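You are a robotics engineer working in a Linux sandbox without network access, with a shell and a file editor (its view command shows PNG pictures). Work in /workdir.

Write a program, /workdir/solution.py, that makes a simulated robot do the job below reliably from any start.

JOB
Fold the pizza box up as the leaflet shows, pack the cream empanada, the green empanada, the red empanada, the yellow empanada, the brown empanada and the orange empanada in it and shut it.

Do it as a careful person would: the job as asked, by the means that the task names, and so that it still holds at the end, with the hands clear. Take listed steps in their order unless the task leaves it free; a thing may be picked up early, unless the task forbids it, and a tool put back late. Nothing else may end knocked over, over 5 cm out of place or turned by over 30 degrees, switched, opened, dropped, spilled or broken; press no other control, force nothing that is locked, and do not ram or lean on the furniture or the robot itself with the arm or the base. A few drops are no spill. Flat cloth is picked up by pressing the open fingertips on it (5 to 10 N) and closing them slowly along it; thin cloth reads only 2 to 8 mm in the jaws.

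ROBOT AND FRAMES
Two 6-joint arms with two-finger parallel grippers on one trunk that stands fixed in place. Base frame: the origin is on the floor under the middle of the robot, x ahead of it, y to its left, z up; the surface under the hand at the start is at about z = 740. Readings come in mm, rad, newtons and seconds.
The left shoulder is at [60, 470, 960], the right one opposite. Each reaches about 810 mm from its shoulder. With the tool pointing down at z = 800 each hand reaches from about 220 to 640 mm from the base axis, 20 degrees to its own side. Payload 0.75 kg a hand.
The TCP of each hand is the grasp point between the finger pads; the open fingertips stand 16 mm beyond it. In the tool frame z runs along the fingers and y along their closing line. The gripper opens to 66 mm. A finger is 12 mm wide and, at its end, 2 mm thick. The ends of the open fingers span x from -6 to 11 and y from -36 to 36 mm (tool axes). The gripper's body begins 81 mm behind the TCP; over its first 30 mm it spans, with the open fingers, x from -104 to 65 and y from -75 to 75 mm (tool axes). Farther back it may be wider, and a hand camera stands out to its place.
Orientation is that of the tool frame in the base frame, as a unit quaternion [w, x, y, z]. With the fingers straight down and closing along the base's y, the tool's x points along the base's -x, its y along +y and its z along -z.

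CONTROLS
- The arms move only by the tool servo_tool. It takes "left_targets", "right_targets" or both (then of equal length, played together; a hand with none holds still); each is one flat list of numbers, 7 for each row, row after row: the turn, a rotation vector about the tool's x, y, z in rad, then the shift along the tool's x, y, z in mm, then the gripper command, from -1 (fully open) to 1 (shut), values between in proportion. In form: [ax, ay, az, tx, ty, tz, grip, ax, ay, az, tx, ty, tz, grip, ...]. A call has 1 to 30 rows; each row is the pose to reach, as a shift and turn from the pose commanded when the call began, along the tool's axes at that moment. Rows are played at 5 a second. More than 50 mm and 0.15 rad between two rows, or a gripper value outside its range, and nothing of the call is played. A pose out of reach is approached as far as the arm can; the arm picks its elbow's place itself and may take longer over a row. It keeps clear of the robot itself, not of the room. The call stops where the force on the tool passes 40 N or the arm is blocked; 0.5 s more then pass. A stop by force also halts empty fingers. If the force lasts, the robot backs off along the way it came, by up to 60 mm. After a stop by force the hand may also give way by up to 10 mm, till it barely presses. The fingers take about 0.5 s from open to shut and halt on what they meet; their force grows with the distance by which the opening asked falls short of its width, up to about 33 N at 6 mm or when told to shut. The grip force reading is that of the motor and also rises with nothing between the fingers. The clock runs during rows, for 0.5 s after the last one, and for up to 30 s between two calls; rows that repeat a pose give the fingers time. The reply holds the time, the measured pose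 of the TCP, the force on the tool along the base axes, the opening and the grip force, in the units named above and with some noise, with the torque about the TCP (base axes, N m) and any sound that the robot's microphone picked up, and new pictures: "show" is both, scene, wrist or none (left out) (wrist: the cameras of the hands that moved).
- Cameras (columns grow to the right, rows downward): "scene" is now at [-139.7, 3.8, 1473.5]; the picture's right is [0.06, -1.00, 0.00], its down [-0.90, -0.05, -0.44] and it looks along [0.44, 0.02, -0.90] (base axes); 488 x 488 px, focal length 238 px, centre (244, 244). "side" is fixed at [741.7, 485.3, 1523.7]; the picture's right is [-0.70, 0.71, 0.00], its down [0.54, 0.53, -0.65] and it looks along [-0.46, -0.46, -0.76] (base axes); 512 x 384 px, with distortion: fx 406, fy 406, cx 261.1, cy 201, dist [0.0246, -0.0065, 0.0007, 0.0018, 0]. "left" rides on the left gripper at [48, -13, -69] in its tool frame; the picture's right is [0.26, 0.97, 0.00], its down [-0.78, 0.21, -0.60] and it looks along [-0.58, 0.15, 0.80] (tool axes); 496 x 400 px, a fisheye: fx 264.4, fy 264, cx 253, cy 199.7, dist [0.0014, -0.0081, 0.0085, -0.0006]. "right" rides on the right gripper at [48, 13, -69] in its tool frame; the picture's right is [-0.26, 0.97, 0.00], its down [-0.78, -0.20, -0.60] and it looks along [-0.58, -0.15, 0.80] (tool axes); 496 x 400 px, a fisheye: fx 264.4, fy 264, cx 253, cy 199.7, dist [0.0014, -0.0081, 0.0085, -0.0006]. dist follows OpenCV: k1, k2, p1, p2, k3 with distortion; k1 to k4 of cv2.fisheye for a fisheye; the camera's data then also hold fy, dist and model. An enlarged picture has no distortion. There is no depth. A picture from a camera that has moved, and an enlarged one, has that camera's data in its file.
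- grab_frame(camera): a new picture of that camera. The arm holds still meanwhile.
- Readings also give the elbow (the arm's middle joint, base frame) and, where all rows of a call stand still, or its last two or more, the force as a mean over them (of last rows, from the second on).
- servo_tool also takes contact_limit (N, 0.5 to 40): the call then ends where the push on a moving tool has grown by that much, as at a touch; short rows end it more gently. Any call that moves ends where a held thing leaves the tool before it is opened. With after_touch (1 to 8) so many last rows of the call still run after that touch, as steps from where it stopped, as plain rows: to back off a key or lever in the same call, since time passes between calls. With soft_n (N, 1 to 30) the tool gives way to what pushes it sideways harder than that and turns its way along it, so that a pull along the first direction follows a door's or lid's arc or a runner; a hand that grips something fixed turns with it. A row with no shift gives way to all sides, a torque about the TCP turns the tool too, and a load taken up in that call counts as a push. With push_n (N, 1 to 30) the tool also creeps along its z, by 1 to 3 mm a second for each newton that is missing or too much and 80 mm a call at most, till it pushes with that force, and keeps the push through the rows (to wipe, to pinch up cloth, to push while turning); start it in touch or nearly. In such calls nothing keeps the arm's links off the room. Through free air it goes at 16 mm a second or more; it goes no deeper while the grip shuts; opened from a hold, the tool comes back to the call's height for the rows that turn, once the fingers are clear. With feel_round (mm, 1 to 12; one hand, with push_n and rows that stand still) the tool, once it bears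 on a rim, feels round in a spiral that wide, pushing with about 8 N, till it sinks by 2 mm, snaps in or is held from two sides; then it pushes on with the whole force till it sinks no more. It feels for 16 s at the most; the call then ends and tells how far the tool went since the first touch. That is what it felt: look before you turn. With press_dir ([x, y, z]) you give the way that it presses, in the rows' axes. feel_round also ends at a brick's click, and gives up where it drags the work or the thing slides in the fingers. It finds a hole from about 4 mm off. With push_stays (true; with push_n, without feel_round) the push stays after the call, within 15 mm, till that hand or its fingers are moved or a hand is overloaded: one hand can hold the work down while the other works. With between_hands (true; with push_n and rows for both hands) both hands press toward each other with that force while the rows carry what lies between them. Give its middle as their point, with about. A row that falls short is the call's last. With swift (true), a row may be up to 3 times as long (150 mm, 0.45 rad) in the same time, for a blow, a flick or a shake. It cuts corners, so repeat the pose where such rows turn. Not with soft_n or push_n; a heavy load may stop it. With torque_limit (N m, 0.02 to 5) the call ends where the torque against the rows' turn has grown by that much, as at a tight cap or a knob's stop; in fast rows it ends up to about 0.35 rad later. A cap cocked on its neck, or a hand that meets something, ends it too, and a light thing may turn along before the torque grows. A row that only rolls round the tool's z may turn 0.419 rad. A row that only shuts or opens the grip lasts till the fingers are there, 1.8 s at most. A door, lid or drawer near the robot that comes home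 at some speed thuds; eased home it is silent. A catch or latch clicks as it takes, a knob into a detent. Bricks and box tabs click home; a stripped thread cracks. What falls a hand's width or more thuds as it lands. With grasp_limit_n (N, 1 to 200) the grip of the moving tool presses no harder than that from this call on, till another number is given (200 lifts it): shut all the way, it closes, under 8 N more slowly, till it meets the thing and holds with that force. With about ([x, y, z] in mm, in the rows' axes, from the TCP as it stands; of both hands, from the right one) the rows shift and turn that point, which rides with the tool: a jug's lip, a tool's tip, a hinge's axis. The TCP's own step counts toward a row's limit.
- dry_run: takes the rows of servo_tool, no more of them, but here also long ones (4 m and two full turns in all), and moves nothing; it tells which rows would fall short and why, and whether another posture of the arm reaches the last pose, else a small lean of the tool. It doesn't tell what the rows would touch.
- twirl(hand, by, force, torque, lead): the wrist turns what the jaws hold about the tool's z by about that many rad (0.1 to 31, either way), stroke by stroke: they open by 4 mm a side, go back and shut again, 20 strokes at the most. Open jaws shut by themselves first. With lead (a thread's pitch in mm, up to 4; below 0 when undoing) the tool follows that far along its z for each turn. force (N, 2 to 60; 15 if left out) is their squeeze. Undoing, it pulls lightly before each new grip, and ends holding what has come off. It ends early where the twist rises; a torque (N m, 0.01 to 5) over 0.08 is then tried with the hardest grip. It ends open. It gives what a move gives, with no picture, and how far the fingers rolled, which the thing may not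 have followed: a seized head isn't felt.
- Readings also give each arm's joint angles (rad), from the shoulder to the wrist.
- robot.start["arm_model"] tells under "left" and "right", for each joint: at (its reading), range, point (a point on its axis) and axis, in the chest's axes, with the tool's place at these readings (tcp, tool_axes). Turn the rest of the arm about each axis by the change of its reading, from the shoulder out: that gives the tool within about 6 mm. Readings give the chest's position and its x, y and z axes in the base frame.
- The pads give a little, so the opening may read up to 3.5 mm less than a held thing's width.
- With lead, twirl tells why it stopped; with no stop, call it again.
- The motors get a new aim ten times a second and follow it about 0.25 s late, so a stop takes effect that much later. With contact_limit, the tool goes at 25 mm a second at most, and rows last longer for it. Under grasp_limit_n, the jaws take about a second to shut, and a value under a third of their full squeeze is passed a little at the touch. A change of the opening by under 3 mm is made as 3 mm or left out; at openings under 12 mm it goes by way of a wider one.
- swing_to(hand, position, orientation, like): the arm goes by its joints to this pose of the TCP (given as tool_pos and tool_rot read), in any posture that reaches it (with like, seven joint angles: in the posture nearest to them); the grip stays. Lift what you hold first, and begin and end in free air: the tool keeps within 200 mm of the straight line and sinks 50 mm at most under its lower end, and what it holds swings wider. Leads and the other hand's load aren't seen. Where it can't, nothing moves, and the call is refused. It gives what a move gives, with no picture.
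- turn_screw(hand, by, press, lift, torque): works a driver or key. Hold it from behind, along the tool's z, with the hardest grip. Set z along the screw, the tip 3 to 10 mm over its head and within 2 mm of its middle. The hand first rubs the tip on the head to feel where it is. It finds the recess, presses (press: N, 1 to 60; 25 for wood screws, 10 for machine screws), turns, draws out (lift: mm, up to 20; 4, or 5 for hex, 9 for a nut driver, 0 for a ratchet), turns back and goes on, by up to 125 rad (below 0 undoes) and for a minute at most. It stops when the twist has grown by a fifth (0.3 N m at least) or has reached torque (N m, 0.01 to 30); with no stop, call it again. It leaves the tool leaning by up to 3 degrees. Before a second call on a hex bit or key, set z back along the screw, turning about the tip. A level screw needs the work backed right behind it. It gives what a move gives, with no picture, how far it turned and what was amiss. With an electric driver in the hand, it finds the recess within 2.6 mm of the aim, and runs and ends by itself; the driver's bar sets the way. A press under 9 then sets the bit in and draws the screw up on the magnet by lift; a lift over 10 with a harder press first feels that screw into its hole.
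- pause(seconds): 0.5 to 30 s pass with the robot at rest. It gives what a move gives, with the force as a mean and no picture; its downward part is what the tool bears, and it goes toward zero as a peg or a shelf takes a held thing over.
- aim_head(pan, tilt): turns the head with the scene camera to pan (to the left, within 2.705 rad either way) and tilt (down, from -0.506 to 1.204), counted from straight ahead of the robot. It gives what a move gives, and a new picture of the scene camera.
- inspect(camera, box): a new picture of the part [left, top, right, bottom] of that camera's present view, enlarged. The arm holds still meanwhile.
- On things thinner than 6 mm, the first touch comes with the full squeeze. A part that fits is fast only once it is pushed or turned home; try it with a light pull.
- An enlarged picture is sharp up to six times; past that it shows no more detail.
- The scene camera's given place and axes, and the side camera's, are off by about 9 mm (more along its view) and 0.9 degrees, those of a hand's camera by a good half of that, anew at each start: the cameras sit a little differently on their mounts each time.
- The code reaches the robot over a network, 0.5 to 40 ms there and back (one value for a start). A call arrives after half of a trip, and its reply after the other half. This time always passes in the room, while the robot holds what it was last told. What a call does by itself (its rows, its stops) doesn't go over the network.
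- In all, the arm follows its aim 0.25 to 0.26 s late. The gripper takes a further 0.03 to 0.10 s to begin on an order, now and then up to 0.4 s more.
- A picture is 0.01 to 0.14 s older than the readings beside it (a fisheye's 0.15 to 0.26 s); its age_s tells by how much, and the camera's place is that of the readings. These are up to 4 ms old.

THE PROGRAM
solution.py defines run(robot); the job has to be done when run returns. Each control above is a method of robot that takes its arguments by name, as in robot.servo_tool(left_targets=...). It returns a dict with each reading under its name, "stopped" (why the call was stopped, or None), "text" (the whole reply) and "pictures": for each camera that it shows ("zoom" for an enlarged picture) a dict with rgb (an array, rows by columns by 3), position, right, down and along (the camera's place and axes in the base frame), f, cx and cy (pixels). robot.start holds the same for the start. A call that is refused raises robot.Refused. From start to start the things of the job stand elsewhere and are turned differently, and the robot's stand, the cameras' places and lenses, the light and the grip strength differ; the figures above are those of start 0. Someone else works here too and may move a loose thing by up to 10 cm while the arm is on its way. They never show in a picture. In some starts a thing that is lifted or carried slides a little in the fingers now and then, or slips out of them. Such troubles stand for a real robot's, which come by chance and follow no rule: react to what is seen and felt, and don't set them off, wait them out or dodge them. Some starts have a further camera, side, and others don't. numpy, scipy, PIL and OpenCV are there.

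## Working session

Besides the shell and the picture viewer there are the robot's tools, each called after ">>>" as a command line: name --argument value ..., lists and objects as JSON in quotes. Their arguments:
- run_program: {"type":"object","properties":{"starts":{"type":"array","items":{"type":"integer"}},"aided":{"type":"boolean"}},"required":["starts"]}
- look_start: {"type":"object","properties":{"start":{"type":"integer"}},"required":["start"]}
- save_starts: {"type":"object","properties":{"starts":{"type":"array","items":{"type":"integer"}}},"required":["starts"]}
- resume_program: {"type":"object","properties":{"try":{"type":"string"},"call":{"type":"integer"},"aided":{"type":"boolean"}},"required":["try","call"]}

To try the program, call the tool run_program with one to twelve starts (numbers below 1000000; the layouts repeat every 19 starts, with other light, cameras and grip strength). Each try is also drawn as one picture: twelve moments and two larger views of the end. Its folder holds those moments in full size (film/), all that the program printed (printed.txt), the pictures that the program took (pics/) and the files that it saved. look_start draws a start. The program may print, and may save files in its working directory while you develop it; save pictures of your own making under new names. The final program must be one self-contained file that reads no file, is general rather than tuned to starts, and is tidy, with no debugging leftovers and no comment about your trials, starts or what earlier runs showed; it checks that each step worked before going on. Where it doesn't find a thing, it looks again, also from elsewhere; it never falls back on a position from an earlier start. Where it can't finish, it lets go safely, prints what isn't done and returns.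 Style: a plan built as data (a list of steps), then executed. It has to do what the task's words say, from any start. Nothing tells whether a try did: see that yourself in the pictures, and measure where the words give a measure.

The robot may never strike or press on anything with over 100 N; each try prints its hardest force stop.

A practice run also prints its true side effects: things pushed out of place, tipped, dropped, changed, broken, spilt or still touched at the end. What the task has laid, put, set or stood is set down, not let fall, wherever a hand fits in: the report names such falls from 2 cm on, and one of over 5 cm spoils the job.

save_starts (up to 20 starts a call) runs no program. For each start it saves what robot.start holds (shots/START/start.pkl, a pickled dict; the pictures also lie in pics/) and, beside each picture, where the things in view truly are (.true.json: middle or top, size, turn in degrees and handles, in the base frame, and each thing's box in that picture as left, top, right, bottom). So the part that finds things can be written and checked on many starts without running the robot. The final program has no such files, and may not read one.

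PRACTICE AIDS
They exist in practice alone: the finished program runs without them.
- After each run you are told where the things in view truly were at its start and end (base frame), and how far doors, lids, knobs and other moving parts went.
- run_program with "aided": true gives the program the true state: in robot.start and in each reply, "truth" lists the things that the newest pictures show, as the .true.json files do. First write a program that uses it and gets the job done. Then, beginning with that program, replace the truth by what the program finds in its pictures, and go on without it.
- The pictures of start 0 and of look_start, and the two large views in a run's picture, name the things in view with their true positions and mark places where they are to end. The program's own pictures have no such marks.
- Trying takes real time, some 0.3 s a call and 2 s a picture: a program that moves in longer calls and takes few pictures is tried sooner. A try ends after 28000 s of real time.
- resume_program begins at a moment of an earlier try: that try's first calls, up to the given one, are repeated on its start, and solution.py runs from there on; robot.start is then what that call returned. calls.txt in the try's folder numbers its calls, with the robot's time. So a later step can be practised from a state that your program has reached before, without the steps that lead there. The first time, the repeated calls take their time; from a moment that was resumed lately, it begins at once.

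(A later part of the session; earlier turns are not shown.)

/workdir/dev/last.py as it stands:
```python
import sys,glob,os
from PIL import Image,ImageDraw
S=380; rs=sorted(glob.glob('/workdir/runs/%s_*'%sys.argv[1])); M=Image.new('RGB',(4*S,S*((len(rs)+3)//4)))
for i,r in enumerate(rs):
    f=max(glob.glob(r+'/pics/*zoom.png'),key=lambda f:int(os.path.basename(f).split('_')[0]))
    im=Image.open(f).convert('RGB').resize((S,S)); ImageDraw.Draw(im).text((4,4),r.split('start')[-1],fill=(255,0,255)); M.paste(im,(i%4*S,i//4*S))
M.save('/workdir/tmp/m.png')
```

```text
truly, at the start (base frame, mm): pizza box middle [321.0, -353.0, 741.0], turned -152.0 degrees; empanada middle [517.0, 99.0, 754.0], turned 46.0 degrees; pizza box inside top [322.0, -355.0, 743.0], turned -152.0 degrees; empanada middle [444.0, 34.0, 754.0], turned 36.0 degrees; empanada middle [466.0, 158.0, 754.0], turned 39.0 degrees; empanada middle [392.0, 92.0, 754.0], turned 49.0 degrees; empanada middle [414.0, 216.0, 754.0], turned 47.0 degrees; empanada middle [340.0, 150.0, 754.0], turned 38.0 degrees; pizza box left front ear middle [369.0, -177.0, 741.0], turned to -0.0 degrees (shut 90.0, open 0.0); pizza box left side middle [432.0, -294.0, 741.0], turned to 0.0 degrees (shut 90.0, open 0.0); baking sheet middle [430.0, 124.0, 744.0], turned 42.0 degrees; pizza box front wall middle [260.0, -238.0, 741.0], turned to -0.0 degrees (shut 90.0, open 0.0); pizza box wall top middle [247.0, -214.0, 741.0], turned to 0.0 degrees (shut 90.0, open 0.0); pizza box inner wall middle [234.0, -191.0, 741.0], turned to 0.0 degrees (shut 90.0, open 0.0); pizza box leaflet middle [690.0, -284.0, 873.0], turned -81.0 degrees; pizza box left back ear middle [494.0, -409.0, 741.0], turned to 0.0 degrees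 (shut 90.0, open 0.0)
truly, at the end (base frame, mm): pizza box middle [332.0, -158.0, 741.0], turned -178.0 degrees; empanada middle [384.0, -209.0, 753.0], turned 97.0 degrees; pizza box inside top [332.0, -160.0, 743.0], turned -178.0 degrees; empanada middle [282.0, -205.0, 753.0], turned 93.0 degrees; empanada middle [333.0, -203.0, 753.0], turned 92.0 degrees; empanada middle [380.0, -115.0, 753.0], turned 92.0 degrees; empanada middle [333.0, -115.0, 753.0], turned 92.0 degrees; empanada middle [279.0, -119.0, 753.0], turned -90.0 degrees; right succulent trough middle [485.0, 535.0, 798.0], turned -90.0 degrees; baking sheet middle [429.0, 122.0, 744.0], turned 42.0 degrees
truly, parts that move: pizza box left front ear turns from 90 (shut) to 0 (open) degrees: -0 at the start, -23.3 to 136.7 on the way, 89.6 at the end; pizza box left side turns from 90 (shut) to 0 (open) degrees: 0 at the start, 0 to 144.5 on the way, 89.5 at the end; pizza box front wall turns from 90 (shut) to 0 (open) degrees: -0 at the start, -4.5 to 91.2 on the way, 89.5 at the end; pizza box wall top turns from 90 (shut) to 0 (open) degrees: 0 at the start, -0.2 to 81.2 on the way, 79.3 at the end; pizza box inner wall turns from 90 (shut) to 0 (open) degrees: 0 at the start, 0 to 132.3 on the way, 99.7 at the end; pizza box left back ear turns from 90 (shut) to 0 (open) degrees: 0 at the start, -23.9 to 166.9 on the way, 89.4 at the end; pizza box right lid wing turns from 90 (shut) to 0 (open) degrees: 0 at the start, 0 to 158.3 on the way, 92.2 at the end; pizza box right back ear turns from 90 (shut) to 0 (open) degrees: 0 at the start, -70.9 to 172 on the way, 89.5 at the end

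start 255: the program ran to its end; ended at 2201 s after 1438 calls; force stops 2, the hardest at 40 N; side effects: none; picture: runs/168_start255/film.png
truly, at the start (base frame, mm): pizza box middle [410.0, -341.0, 742.0], turned 173.0 degrees; empanada middle [356.0, 41.0, 756.0], turned -160.0 degrees; pizza box inside top [410.0, -343.0, 743.0], turned 173.0 degrees; empanada middle [451.0, 69.0, 755.0], turned -170.0 degrees; empanada middle [378.0, -34.0, 756.0], turned -167.0 degrees; empanada middle [473.0, -6.0, 756.0], turned -157.0 degrees; empanada middle [400.0, -109.0, 757.0], turned -159.0 degrees; empanada middle [494.0, -81.0, 757.0], turned -168.0 degrees; baking sheet middle [425.0, -19.0, 746.0], turned -164.0 degrees; pizza box back wall middle [395.0, -471.0, 742.0], turned to 0.0 degrees (shut 90.0, open 0.0); pizza box right side middle [285.0, -326.0, 742.0], turned to 0.0 degrees (shut 90.0, open 0.0); pizza box left side middle [535.0, -356.0, 742.0], turned to -0.0 degrees (shut 90.0, open 0.0); pizza box front wall middle [426.0, -211.0, 742.0], turned to 0.0 degrees (shut 90.0, open 0.0); pizza box right back ear middle [270.0, -456.0, 741.0], turned to 0.0 degrees (shut 90.0, open 0.0); pizza box left back ear middle [520.0, -485.0, 742.0], turned to 0.0 degrees (shut 90.0, open 0.0); pizza box inner wall middle [432.0, -157.0, 742.0], turned to -0.0 degrees (shut 90.0, open 0.0)
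truly, at the end (base frame, mm): pizza box middle [323.0, -261.0, 741.0], turned 177.0 degrees; empanada middle [369.0, -313.0, 753.0], turned -92.0 degrees; pizza box inside top [323.0, -263.0, 743.0], turned 177.0 degrees; empanada middle [270.0, -304.0, 753.0], turned -97.0 degrees; empanada middle [321.0, -313.0, 753.0], turned 88.0 degrees; empanada middle [377.0, -219.0, 753.0], turned -93.0 degrees; empanada middle [325.0, -226.0, 753.0], turned -89.0 degrees; empanada middle [275.0, -221.0, 753.0], turned -91.0 degrees; right succulent trough middle [585.0, 485.0, 798.0], turned -90.0 degrees; pizza box back wall middle [318.0, -369.0, 766.0], turned to 87.5 degrees (shut 90.0, open 0.0); pizza box right back ear middle [244.0, -361.0, 766.0], turned to 89.4 degrees (shut 90.0, open 0.0); pizza box left back ear middle [393.0, -368.0, 765.0], turned to 89.5 degrees (shut 90.0, open 0.0); pizza box lid middle [323.0, -268.0, 786.0], turned to 94.3 degrees (shut 90.0, open 0.0)
truly, parts that move: pizza box back wall turns from 90 (shut) to 0 (open) degrees: 0 at the start, -1.2 to 90.6 on the way, 87.5 at the end; pizza box right side turns from 90 (shut) to 0 (open) degrees: 0 at the start, -0.1 to 152.3 on the way, 89.5 at the end; pizza box left side turns from 90 (shut) to 0 (open) degrees: -0 at the start, -0.1 to 149.7 on the way, 91.2 at the end; pizza box front wall turns from 90 (shut) to 0 (open) degrees: 0 at the start, -3.3 to 91.2 on the way, 89.5 at the end; pizza box right back ear turns from 90 (shut) to 0 (open) degrees: 0 at the start, -44.2 to 172 on the way, 89.4 at the end; pizza box left back ear turns from 90 (shut) to 0 (open) degrees: 0 at the start, -34.6 to 172 on the way, 89.5 at the end; pizza box inner wall turns from 90 (shut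) to 0 (open) degrees: -0 at the start, -0 to 133.6 on the way, 98.7 at the end; pizza box wall top turns from 90 (shut) to 0 (open) degrees: -0 at the start, -0.2 to 82.2 on the way, 80.4 at the end

start 259: the program ran to its end; ended at 1544 s after 962 calls; force stops 0; side effects: pz box on the floor; pz cream on the floor; picture: runs/168_start259/film.png
truly, at the start (base frame, mm): pizza box middle [453.0, -266.0, 741.0], turned 166.0 degrees; empanada middle [552.0, 11.0, 754.0], turned -8.0 degrees; pizza box inside top [453.0, -268.0, 743.0], turned 166.0 degrees; empanada middle [455.0, 31.0, 754.0], turned -18.0 degrees; empanada middle [568.0, 88.0, 754.0], turned -15.0 degrees; empanada middle [471.0, 108.0, 754.0], turned -5.0 degrees; empanada middle [584.0, 164.0, 754.0], turned -7.0 degrees; empanada middle [487.0, 184.0, 754.0], turned -16.0 degrees; pizza box right front ear middle [363.0, -108.0, 741.0], turned to -0.0 degrees (shut 90.0, open 0.0); pizza box right side middle [331.0, -236.0, 741.0], turned to 0.0 degrees (shut 90.0, open 0.0); pizza box front wall middle [485.0, -139.0, 741.0], turned to -0.0 degrees (shut 90.0, open 0.0); pizza box wall top middle [491.0, -113.0, 741.0], turned to 0.0 degrees (shut 90.0, open 0.0); pizza box inner wall middle [498.0, -87.0, 741.0], turned to 0.0 degrees (shut 90.0, open 0.0); pizza box right back ear middle [300.0, -362.0, 741.0], turned to 0.0 degrees (shut 90.0, open 0.0); pizza box left front ear middle [607.0, -168.0, 741.0], turned to -0.0 degrees (shut 90.0, open 0.0); pizza box back wall middle [422.0, -393.0, 741.0], turned to -0.0 degrees (shut 90.0, open 0.0)
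truly, at the end (base frame, mm): pizza box middle [324.0, -23.0, 39.0], turned -174.0 degrees; empanada middle [-36.0, -202.0, 21.0], turned 7.0 degrees; empanada middle [424.0, -275.0, 29.0], turned 113.0 degrees; empanada middle [568.0, 89.0, 754.0], turned -15.0 degrees; empanada middle [471.0, 109.0, 754.0], turned -5.0 degrees; empanada middle [583.0, 165.0, 754.0], turned -7.0 degrees; empanada middle [487.0, 185.0, 754.0], turned -16.0 degrees; right succulent trough middle [635.0, 585.0, 798.0], turned -90.0 degrees
truly, parts that move: pizza box right front ear turns from 90 (shut) to 0 (open) degrees: -0 at the start, -24.2 to 148.2 on the way, 89.6 at the end; pizza box right side turns from 90 (shut) to 0 (open) degrees: 0 at the start, -0.1 to 144.4 on the way, 88.5 at the end; pizza box front wall turns from 90 (shut) to 0 (open) degrees: -0 at the start, -8.3 to 90.6 on the way, 89.6 at the end; pizza box wall top turns from 90 (shut) to 0 (open) degrees: 0 at the start, 0 to 80.5 on the way, 75.1 at the end; pizza box inner wall turns from 90 (shut) to 0 (open) degrees: 0 at the start, 0 to 135.7 on the way, 103.7 at the end; pizza box right back ear turns from 90 (shut) to 0 (open) degrees: 0 at the start, -22.9 to 172 on the way, 92.2 at the end; pizza box left front ear turns from 90 (shut) to 0 (open) degrees: -0 at the start, -73.1 to 141.1 on the way, 89.6 at the end; pizza box back wall turns from 90 (shut) to 0 (open) degrees: -0 at the start, -7.1 to 59.9 on the way, 17 at the end
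Stopped, because the box is not to be seen. Not done: pack the green empanada; pack the red empanada; pack the yellow empanada; pack the brown empanada; pack the orange empanada; count the empanadas; shut the lid; slide the sheet back.

start 260: the program ran to its end; ended at 1914 s after 1259 calls; force stops 1, the hardest at 40 N; side effects: none; picture: runs/168_start260/film.png
truly, at the start (base frame, mm): pizza box middle [342.0, -364.0, 741.0], turned 163.0 degrees; empanada middle [469.0, 148.0, 754.0], turned 176.0 degrees; pizza box inside top [342.0, -365.0, 743.0], turned 163.0 degrees; empanada middle [566.0, 135.0, 754.0], turned 166.0 degrees; empanada middle [458.0, 71.0, 754.0], turned 169.0 degrees; empanada middle [556.0, 57.0, 754.0], turned 179.0 degrees; empanada middle [447.0, -6.0, 754.0], turned 177.0 degrees; empanada middle [545.0, -20.0, 754.0], turned 168.0 degrees; pizza box front wall middle [380.0, -238.0, 741.0], turned to -0.0 degrees (shut 90.0, open 0.0); pizza box wall top middle [388.0, -212.0, 741.0], turned to 0.0 degrees (shut 90.0, open 0.0); pizza box inner wall middle [395.0, -186.0, 741.0], turned to 0.0 degrees (shut 90.0, open 0.0); pizza box left front ear middle [500.0, -273.0, 741.0], turned to -0.0 degrees (shut 90.0, open 0.0); pizza box right front ear middle [260.0, -201.0, 741.0], turned to -0.0 degrees (shut 90.0, open 0.0); baking sheet middle [507.0, 66.0, 744.0], turned 172.0 degrees; pizza box left side middle [462.0, -400.0, 741.0], turned to 0.0 degrees (shut 90.0, open 0.0); pizza box right side middle [222.0, -327.0, 741.0], turned to 0.0 degrees (shut 90.0, open 0.0)
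truly, at the end (base frame, mm): pizza box middle [327.0, -199.0, 741.0], turned -174.0 degrees; empanada middle [383.0, -247.0, 753.0], turned 99.0 degrees; pizza box inside top [327.0, -201.0, 743.0], turned -174.0 degrees; empanada middle [282.0, -253.0, 753.0], turned 92.0 degrees; empanada middle [332.0, -247.0, 753.0], turned 95.0 degrees; empanada middle [380.0, -157.0, 753.0], turned 98.0 degrees; empanada middle [322.0, -158.0, 753.0], turned -84.0 degrees; empanada middle [277.0, -167.0, 753.0], turned 95.0 degrees; right succulent trough middle [485.0, 535.0, 798.0], turned -90.0 degrees; pizza box right back ear middle [263.0, -309.0, 766.0], turned to 89.5 degrees (shut 90.0, open 0.0); pizza box back wall middle [338.0, -306.0, 766.0], turned to 87.5 degrees (shut 90.0, open 0.0); pizza box left back ear middle [411.0, -295.0, 765.0], turned to 89.4 degrees (shut 90.0, open 0.0); pizza box leaflet middle [635.0, -409.0, 873.0], turned -97.0 degrees
truly, parts that move: pizza box front wall turns from 90 (shut) to 0 (open) degrees: -0 at the start, -7.5 to 92.5 on the way, 89.5 at the end; pizza box wall top turns from 90 (shut) to 0 (open) degrees: 0 at the start, -0.1 to 83.3 on the way, 82.5 at the end; pizza box inner wall turns from 90 (shut) to 0 (open) degrees: 0 at the start, 0 to 131.1 on the way, 96.6 at the end; pizza box left front ear turns from 90 (shut) to 0 (open) degrees: -0 at the start, -30.7 to 138.6 on the way, 89.6 at the end; pizza box right front ear turns from 90 (shut) to 0 (open) degrees: -0 at the start, -19.1 to 146.2 on the way, 89.6 at the end; pizza box left side turns from 90 (shut) to 0 (open) degrees: 0 at the start, -0.1 to 148.9 on the way, 90.2 at the end; pizza box right side turns from 90 (shut) to 0 (open) degrees: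 0 at the start, -0.1 to 142.3 on the way, 88.8 at the end; pizza box lid turns from 90 (shut) to 0 (open) degrees: 0 at the start, -3.8 to 94.4 on the way, 94.4 at the end

start 261: the program ran to its end; ended at 2004 s after 1358 calls; force stops 2, the hardest at 43 N; side effects: none; picture: runs/168_start261/film.png
truly, at the start (base frame, mm): pizza box middle [379.0, -256.0, 742.0], turned 167.0 degrees; empanada middle [325.0, 106.0, 756.0], turned -159.0 degrees; pizza box inside top [379.0, -258.0, 743.0], turned 167.0 degrees; empanada middle [419.0, 134.0, 755.0], turned -169.0 degrees; empanada middle [347.0, 31.0, 757.0], turned -166.0 degrees; empanada middle [442.0, 59.0, 756.0], turned -156.0 degrees; empanada middle [370.0, -44.0, 757.0], turned -158.0 degrees; empanada middle [464.0, -16.0, 757.0], turned -167.0 degrees; pizza box left side middle [502.0, -285.0, 742.0], turned to -0.0 degrees (shut 90.0, open 0.0); pizza box back wall middle [349.0, -383.0, 742.0], turned to 0.0 degrees (shut 90.0, open 0.0); pizza box front wall middle [409.0, -129.0, 742.0], turned to 0.0 degrees (shut 90.0, open 0.0); pizza box right side middle [257.0, -227.0, 742.0], turned to 0.0 degrees (shut 90.0, open 0.0); pizza box wall top middle [416.0, -102.0, 742.0], turned to -0.0 degrees (shut 90.0, open 0.0); pizza box left back ear middle [472.0, -412.0, 742.0], turned to 0.0 degrees (shut 90.0, open 0.0); pizza box left front ear middle [532.0, -156.0, 742.0], turned to -0.0 degrees (shut 90.0, open 0.0); pizza box inner wall middle [422.0, -76.0, 742.0], turned to -0.0 degrees (shut 90.0, open 0.0)
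truly, at the end (base frame, mm): pizza box middle [341.0, -210.0, 741.0], turned -175.0 degrees; empanada middle [394.0, -255.0, 753.0], turned -85.0 degrees; pizza box inside top [341.0, -211.0, 743.0], turned -175.0 degrees; empanada middle [290.0, -267.0, 753.0], turned -104.0 degrees; empanada middle [340.0, -256.0, 753.0], turned 93.0 degrees; empanada middle [384.0, -159.0, 753.0], turned -82.0 degrees; empanada middle [336.0, -171.0, 753.0], turned 96.0 degrees; empanada middle [286.0, -172.0, 753.0], turned -84.0 degrees; right succulent trough middle [585.0, 535.0, 798.0], turned -90.0 degrees; pizza box right back ear middle [275.0, -319.0, 766.0], turned to 89.5 degrees (shut 90.0, open 0.0); pizza box back wall middle [349.0, -317.0, 766.0], turned to 87.5 degrees (shut 90.0, open 0.0); pizza box left back ear middle [424.0, -307.0, 766.0], turned to 89.4 degrees (shut 90.0, open 0.0)
truly, parts that move: pizza box left side turns from 90 (shut) to 0 (open) degrees: -0 at the start, -0.1 to 146.4 on the way, 89.5 at the end; pizza box back wall turns from 90 (shut) to 0 (open) degrees: 0 at the start, -6.4 to 90.6 on the way, 87.5 at the end; pizza box front wall turns from 90 (shut) to 0 (open) degrees: 0 at the start, -3.6 to 91.2 on the way, 89.4 at the end; pizza box right side turns from 90 (shut) to 0 (open) degrees: 0 at the start, -0.1 to 140.8 on the way, 89.5 at the end; pizza box wall top turns from 90 (shut) to 0 (open) degrees: -0 at the start, -0.1 to 85.2 on the way, 84.8 at the end; pizza box left back ear turns from 90 (shut) to 0 (open) degrees: 0 at the start, -28 to 170.4 on the way, 89.4 at the end; pizza box left front ear turns from 90 (shut) to 0 (open) degrees: -0 at the start, -27.9 to 133.6 on the way, 89.6 at the end; pizza box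 inner wall turns from 90 (shut) to 0 (open) degrees: -0 at the start, -0 to 126.5 on the way, 94.3 at the end

start 262: the program ran to its end; ended at 1643 s after 1059 calls; force stops 0; side effects: none; picture: runs/168_start262/film.png
truly, at the start (base frame, mm): pizza box middle [461.0, -187.0, 741.0], turned 173.0 degrees; empanada middle [414.0, 131.0, 754.0], turned -107.0 degrees; pizza box inside top [461.0, -189.0, 743.0], turned 173.0 degrees; empanada middle [449.0, 224.0, 754.0], turned -117.0 degrees; empanada middle [487.0, 104.0, 754.0], turned -114.0 degrees; empanada middle [522.0, 196.0, 754.0], turned -104.0 degrees; empanada middle [560.0, 76.0, 754.0], turned -106.0 degrees; empanada middle [595.0, 169.0, 754.0], turned -115.0 degrees; pizza box right front ear middle [352.0, -41.0, 741.0], turned to -0.0 degrees (shut 90.0, open 0.0); pizza box right side middle [337.0, -173.0, 741.0], turned to 0.0 degrees (shut 90.0, open 0.0); pizza box front wall middle [476.0, -57.0, 741.0], turned to -0.0 degrees (shut 90.0, open 0.0); pizza box wall top middle [479.0, -30.0, 741.0], turned to 0.0 degrees (shut 90.0, open 0.0); baking sheet middle [503.0, 151.0, 744.0], turned -111.0 degrees; pizza box inner wall middle [482.0, -3.0, 741.0], turned to 0.0 degrees (shut 90.0, open 0.0); pizza box right back ear middle [322.0, -302.0, 741.0], turned to 0.0 degrees (shut 90.0, open 0.0); pizza box back wall middle [447.0, -317.0, 741.0], turned to -0.0 degrees (shut 90.0, open 0.0)
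truly, at the end (base frame, mm): pizza box middle [344.0, -75.0, 741.0], turned -177.0 degrees; empanada middle [401.0, -123.0, 753.0], turned 94.0 degrees; pizza box inside top [344.0, -76.0, 743.0], turned -177.0 degrees; empanada middle [299.0, -127.0, 753.0], turned -88.0 degrees; empanada middle [348.0, -126.0, 753.0], turned -87.0 degrees; empanada middle [396.0, -28.0, 753.0], turned 92.0 degrees; empanada middle [347.0, -32.0, 753.0], turned -105.0 degrees; empanada middle [297.0, -36.0, 753.0], turned -108.0 degrees; baking sheet middle [503.0, 152.0, 744.0], turned -110.0 degrees; right succulent trough middle [585.0, 635.0, 798.0], turned -90.0 degrees; pizza box wall top middle [338.0, 29.0, 790.0], turned to 80.0 degrees (shut 90.0, open 0.0)
truly, parts that move: pizza box right front ear turns from 90 (shut) to 0 (open) degrees: -0 at the start, -42.3 to 134.1 on the way, 89.6 at the end; pizza box right side turns from 90 (shut) to 0 (open) degrees: 0 at the start, -0.1 to 152 on the way, 91.6 at the end; pizza box front wall turns from 90 (shut) to 0 (open) degrees: -0 at the start, -7.3 to 90.6 on the way, 89.5 at the end; pizza box wall top turns from 90 (shut) to 0 (open) degrees: 0 at the start, 0 to 82 on the way, 80 at the end; pizza box inner wall turns from 90 (shut) to 0 (open) degrees: 0 at the start, 0 to 133.9 on the way, 99.3 at the end; pizza box right back ear turns from 90 (shut) to 0 (open) degrees: 0 at the start, -42.7 to 172 on the way, 89.5 at the end; pizza box back wall turns from 90 (shut) to 0 (open) degrees: -0 at the start, -4.4 to 90.6 on the way, 87.5 at the end; pizza box left front ear turns from 90 (shut) to 0 (open) degrees: -0 at the start, -30 to 134.3 on the way, 89.6 at the end

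start 263: the program ran to its end; ended at 1878 s after 1253 calls; force stops 3, the hardest at 46 N; side effects: none; picture: runs/168_start263/film.png
truly, at the start (base frame, mm): pizza box middle [378.0, -296.0, 741.0], turned 151.0 degrees; empanada middle [421.0, 47.0, 754.0], turned 6.0 degrees; pizza box inside top [377.0, -298.0, 743.0], turned 151.0 degrees; empanada middle [323.0, 44.0, 754.0], turned -4.0 degrees; empanada middle [419.0, 125.0, 754.0], turned -1.0 degrees; empanada middle [320.0, 122.0, 754.0], turned 9.0 degrees; empanada middle [416.0, 203.0, 754.0], turned 7.0 degrees; empanada middle [318.0, 200.0, 754.0], turned -2.0 degrees; baking sheet middle [370.0, 122.0, 744.0], turned 2.0 degrees; pizza box front wall middle [441.0, -182.0, 741.0], turned to -0.0 degrees (shut 90.0, open 0.0); pizza box right front ear middle [332.0, -120.0, 741.0], turned to -0.0 degrees (shut 90.0, open 0.0); pizza box right side middle [268.0, -236.0, 741.0], turned to 0.0 degrees (shut 90.0, open 0.0); pizza box wall top middle [454.0, -158.0, 741.0], turned to 0.0 degrees (shut 90.0, open 0.0); pizza box inner wall middle [467.0, -134.0, 741.0], turned to 0.0 degrees (shut 90.0, open 0.0); pizza box left front ear middle [552.0, -241.0, 741.0], turned to -0.0 degrees (shut 90.0, open 0.0); pizza box left side middle [488.0, -357.0, 741.0], turned to 0.0 degrees (shut 90.0, open 0.0)
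truly, at the end (base frame, mm): pizza box middle [343.0, -145.0, 741.0], turned -175.0 degrees; empanada middle [398.0, -193.0, 753.0], turned 97.0 degrees; pizza box inside top [343.0, -147.0, 743.0], turned -175.0 degrees; empanada middle [297.0, -200.0, 753.0], turned -84.0 degrees; empanada middle [347.0, -194.0, 753.0], turned 96.0 degrees; empanada middle [394.0, -103.0, 753.0], turned 92.0 degrees; empanada middle [343.0, -103.0, 753.0], turned -83.0 degrees; empanada middle [290.0, -107.0, 753.0], turned -84.0 degrees; right succulent trough middle [535.0, 635.0, 798.0], turned -90.0 degrees; baking sheet middle [371.0, 121.0, 744.0], turned 2.0 degrees
truly, parts that move: pizza box front wall turns from 90 (shut) to 0 (open) degrees: -0 at the start, -2.9 to 90.6 on the way, 89.5 at the end; pizza box right front ear turns from 90 (shut) to 0 (open) degrees: -0 at the start, -41.2 to 139.7 on the way, 89.6 at the end; pizza box right side turns from 90 (shut) to 0 (open) degrees: 0 at the start, 0 to 151.7 on the way, 89.6 at the end; pizza box wall top turns from 90 (shut) to 0 (open) degrees: 0 at the start, -0.1 to 86.4 on the way, 85.3 at the end; pizza box inner wall turns from 90 (shut) to 0 (open) degrees: 0 at the start, 0 to 127.9 on the way, 95.2 at the end; pizza box left front ear turns from 90 (shut) to 0 (open) degrees: -0 at the start, -31 to 136 on the way, 89.6 at the end; pizza box left side turns from 90 (shut) to 0 (open) degrees: 0 at the start, -0.1 to 149 on the way, 90.4 at the end; pizza box back wall turns from 90 (shut) to 0 (open) degrees: -0 at the start, -9.9 to 90.6 on the way, 87.5 at the end

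start 264: the program ran to its end; ended at 1680 s after 1102 calls; force stops 0; side effects: none; picture: runs/168_start264/film.png
truly, at the start (base frame, mm): pizza box middle [407.0, -245.0, 741.0], turned 175.0 degrees; empanada middle [455.0, 90.0, 754.0], turned -120.0 degrees; pizza box inside top [407.0, -247.0, 743.0], turned 175.0 degrees; empanada middle [510.0, 172.0, 754.0], turned -130.0 degrees; empanada middle [520.0, 47.0, 754.0], turned -127.0 degrees; empanada middle [575.0, 129.0, 754.0], turned -117.0 degrees; empanada middle [584.0, 3.0, 754.0], turned -119.0 degrees; empanada middle [639.0, 85.0, 754.0], turned -128.0 degrees; pizza box right side middle [282.0, -234.0, 741.0], turned to 0.0 degrees (shut 90.0, open 0.0); pizza box front wall middle [419.0, -115.0, 741.0], turned to -0.0 degrees (shut 90.0, open 0.0); pizza box right front ear middle [294.0, -102.0, 741.0], turned to -0.0 degrees (shut 90.0, open 0.0); pizza box wall top middle [421.0, -88.0, 741.0], turned to 0.0 degrees (shut 90.0, open 0.0); pizza box inner wall middle [423.0, -61.0, 741.0], turned to 0.0 degrees (shut 90.0, open 0.0); pizza box back wall middle [395.0, -376.0, 741.0], turned to -0.0 degrees (shut 90.0, open 0.0); pizza box left side middle [532.0, -257.0, 741.0], turned to 0.0 degrees (shut 90.0, open 0.0); pizza box right back ear middle [270.0, -364.0, 741.0], turned to 0.0 degrees (shut 90.0, open 0.0)
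truly, at the end (base frame, mm): pizza box middle [332.0, -77.0, 741.0], turned -177.0 degrees; empanada middle [383.0, -118.0, 753.0], turned -82.0 degrees; pizza box inside top [332.0, -78.0, 743.0], turned -177.0 degrees; empanada middle [284.0, -121.0, 753.0], turned -85.0 degrees; empanada middle [334.0, -124.0, 753.0], turned -89.0 degrees; empanada middle [383.0, -30.0, 753.0], turned -104.0 degrees; empanada middle [335.0, -31.0, 753.0], turned -88.0 degrees; empanada middle [280.0, -39.0, 753.0], turned 113.0 degrees; right succulent trough middle [635.0, 535.0, 798.0], turned -90.0 degrees; pizza box wall top middle [326.0, 27.0, 790.0], turned to 80.4 degrees (shut 90.0, open 0.0)
truly, parts that move: pizza box right side turns from 90 (shut) to 0 (open) degrees: 0 at the start, -0.1 to 148.1 on the way, 91.2 at the end; pizza box front wall turns from 90 (shut) to 0 (open) degrees: -0 at the start, -1.2 to 90.8 on the way, 89.5 at the end; pizza box right front ear turns from 90 (shut) to 0 (open) degrees: -0 at the start, -28 to 145 on the way, 89.6 at the end; pizza box wall top turns from 90 (shut) to 0 (open) degrees: 0 at the start, -0.2 to 81.5 on the way, 80.4 at the end; pizza box inner wall turns from 90 (shut) to 0 (open) degrees: 0 at the start, 0 to 137.7 on the way, 98.6 at the end; pizza box back wall turns from 90 (shut) to 0 (open) degrees: -0 at the start, -7.9 to 90.6 on the way, 87.5 at the end; pizza box left side turns from 90 (shut) to 0 (open) degrees: 0 at the start, -0.1 to 145.1 on the way, 89.6 at the end; pizza box right back ear turns from 90 (shut) to 0 (open) degrees: 0 at the start, -27.9 to 172 on the way, 89.5 at the end

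start 265: the program ran to its end; ended at 1945 s after 1295 calls; force stops 2, the hardest at 40 N; side effects: none; picture: runs/168_start265/film.png
truly, at the start (base frame, mm): pizza box middle [383.0, -314.0, 741.0], turned 170.0 degrees; empanada middle [460.0, 176.0, 754.0], turned 134.0 degrees; pizza box inside top [383.0, -316.0, 743.0], turned 170.0 degrees; empanada middle [524.0, 101.0, 754.0], turned 124.0 degrees; empanada middle [401.0, 126.0, 754.0], turned 127.0 degrees; empanada middle [465.0, 50.0, 754.0], turned 137.0 degrees; empanada middle [341.0, 75.0, 754.0], turned 135.0 degrees; empanada middle [405.0, 0.0, 754.0], turned 126.0 degrees; pizza box right front ear middle [282.0, -162.0, 741.0], turned to -0.0 degrees (shut 90.0, open 0.0); pizza box wall top middle [410.0, -158.0, 741.0], turned to 0.0 degrees (shut 90.0, open 0.0); pizza box front wall middle [405.0, -185.0, 741.0], turned to -0.0 degrees (shut 90.0, open 0.0); pizza box inner wall middle [414.0, -132.0, 741.0], turned to 0.0 degrees (shut 90.0, open 0.0); pizza box right side middle [259.0, -293.0, 741.0], turned to 0.0 degrees (shut 90.0, open 0.0); baking sheet middle [434.0, 89.0, 744.0], turned 130.0 degrees; pizza box left front ear middle [529.0, -205.0, 741.0], turned to -0.0 degrees (shut 90.0, open 0.0); pizza box left side middle [507.0, -336.0, 741.0], turned to 0.0 degrees (shut 90.0, open 0.0)
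truly, at the end (base frame, mm): pizza box middle [318.0, -202.0, 741.0], turned -176.0 degrees; empanada middle [373.0, -246.0, 753.0], turned 101.0 degrees; pizza box inside top [318.0, -204.0, 743.0], turned -176.0 degrees; empanada middle [270.0, -257.0, 753.0], turned 96.0 degrees; empanada middle [321.0, -250.0, 753.0], turned 95.0 degrees; empanada middle [366.0, -155.0, 753.0], turned 93.0 degrees; empanada middle [316.0, -165.0, 753.0], turned 95.0 degrees; empanada middle [262.0, -167.0, 753.0], turned -84.0 degrees; right succulent trough middle [485.0, 535.0, 798.0], turned -90.0 degrees; pizza box back wall middle [326.0, -310.0, 766.0], turned to 87.5 degrees (shut 90.0, open 0.0); pizza box right back ear middle [252.0, -311.0, 766.0], turned to 89.5 degrees (shut 90.0, open 0.0); baking sheet middle [434.0, 90.0, 744.0], turned 131.0 degrees; pizza box left back ear middle [401.0, -300.0, 766.0], turned to 89.5 degrees (shut 90.0, open 0.0)
truly, parts that move: pizza box right front ear turns from 90 (shut) to 0 (open) degrees: -0 at the start, -27.9 to 147 on the way, 89.6 at the end; pizza box wall top turns from 90 (shut) to 0 (open) degrees: 0 at the start, -0.1 to 84.6 on the way, 82.9 at the end; pizza box front wall turns from 90 (shut) to 0 (open) degrees: -0 at the start, -6.2 to 90.6 on the way, 89.4 at the end; pizza box inner wall turns from 90 (shut) to 0 (open) degrees: 0 at the start, 0 to 125.2 on the way, 96.2 at the end; pizza box right side turns from 90 (shut) to 0 (open) degrees: 0 at the start, -0.1 to 146.5 on the way, 89.5 at the end; pizza box left front ear turns from 90 (shut) to 0 (open) degrees: -0 at the start, -27.8 to 140.3 on the way, 89.6 at the end; pizza box left side turns from 90 (shut) to 0 (open) degrees: 0 at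 the start, 0 to 148 on the way, 89.5 at the end; pizza box lid turns from 90 (shut) to 0 (open) degrees: 0 at the start, -3.8 to 94.4 on the way, 94.4 at the end
```

```bash
cd /workdir; cmp solution.py old/final16.py && echo same; python3 dev/last.py 168; ls runs/168_start259 runs/168_start259/film; ls runs/168_start259/pics | tail -30; cat runs/168_start259/printed.txt; tail -60 runs/168_start259/calls.txt | cut -c1-220
```

```text
same
runs/168_start259:
calls.txt
film
film.png
pics
printed.txt
solution.py

runs/168_start259/film:
00_0s.png
01_37s.png
02_91s.png
03_158s.png
04_250s.png
05_398s.png
06_552s.png
07_722s.png
08_896s.png
09_1108s.png
10_1316s.png
11_1544s.png
962_zoom.json
962_zoom.png
963_zoom.json
963_zoom.png
964_zoom.json
964_zoom.png
965_zoom.json
965_zoom.png
970_right.json
970_right.png
981_right.json
981_right.png
982_zoom.json
982_zoom.png
989_zoom.json
989_zoom.png
990_zoom.json
990_zoom.png
991_zoom.json
991_zoom.png
992_zoom.json
992_zoom.png
993_zoom.json
993_zoom.png
994_zoom.json
994_zoom.png
995_zoom.json
995_zoom.png
999_right.json
999_right.png
Stopped, because the box is not to be seen. Not done: pack the green empanada; pack the red empanada; pack the yellow empanada; pack the brown empanada; pack the orange empanada; count the empanadas; shut the lid; slide the sheet back.
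903 1413.4 s inspect
904 1413.5 s inspect
905 1413.5 s inspect
906 1417.0 s swing_to
907 1417.7 s servo_tool
908 1419.0 s servo_tool
909 1420.2 s pause
910 1420.2 s grab_frame
911 1422.1 s servo_tool
912 1422.9 s servo_tool
913 1423.8 s servo_tool
914 1424.7 s servo_tool
915 1425.7 s servo_tool
916 1426.6 s servo_tool
917 1449.0 s servo_tool
918 1451.0 s servo_tool
919 1455.9 s servo_tool
920 1457.0 s pause
921 1457.0 s grab_frame
922 1457.7 s inspect
923 1460.8 s servo_tool
924 1463.3 s servo_tool
925 1464.3 s servo_tool
926 1466.6 s swing_to
927 1467.4 s servo_tool
928 1467.4 s inspect
929 1468.3 s inspect
930 1471.0 s inspect
931 1472.3 s inspect
932 1475.1 s inspect
933 1476.0 s inspect
934 1480.7 s inspect
935 1484.2 s swing_to
936 1485.0 s servo_tool
937 1486.1 s pause
938 1486.1 s grab_frame
939 1488.5 s swing_to
940 1489.2 s servo_tool
941 1494.6 s inspect
942 1496.2 s inspect
943 1497.5 s inspect
944 1501.1 s inspect
945 1502.1 s inspect
946 1505.1 s inspect
947 1506.5 s inspect
948 1511.5 s inspect
949 1512.6 s inspect
950 1513.5 s inspect
951 1516.6 s inspect
952 1517.8 s inspect
953 1520.9 s inspect
954 1522.2 s inspect
955 1527.5 s inspect
956 1528.9 s inspect
957 1530.0 s inspect
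958 1533.2 s inspect
959 1534.6 s inspect
960 1538.1 s inspect
961 1539.2 s inspect
962 1544.1 s inspect
```

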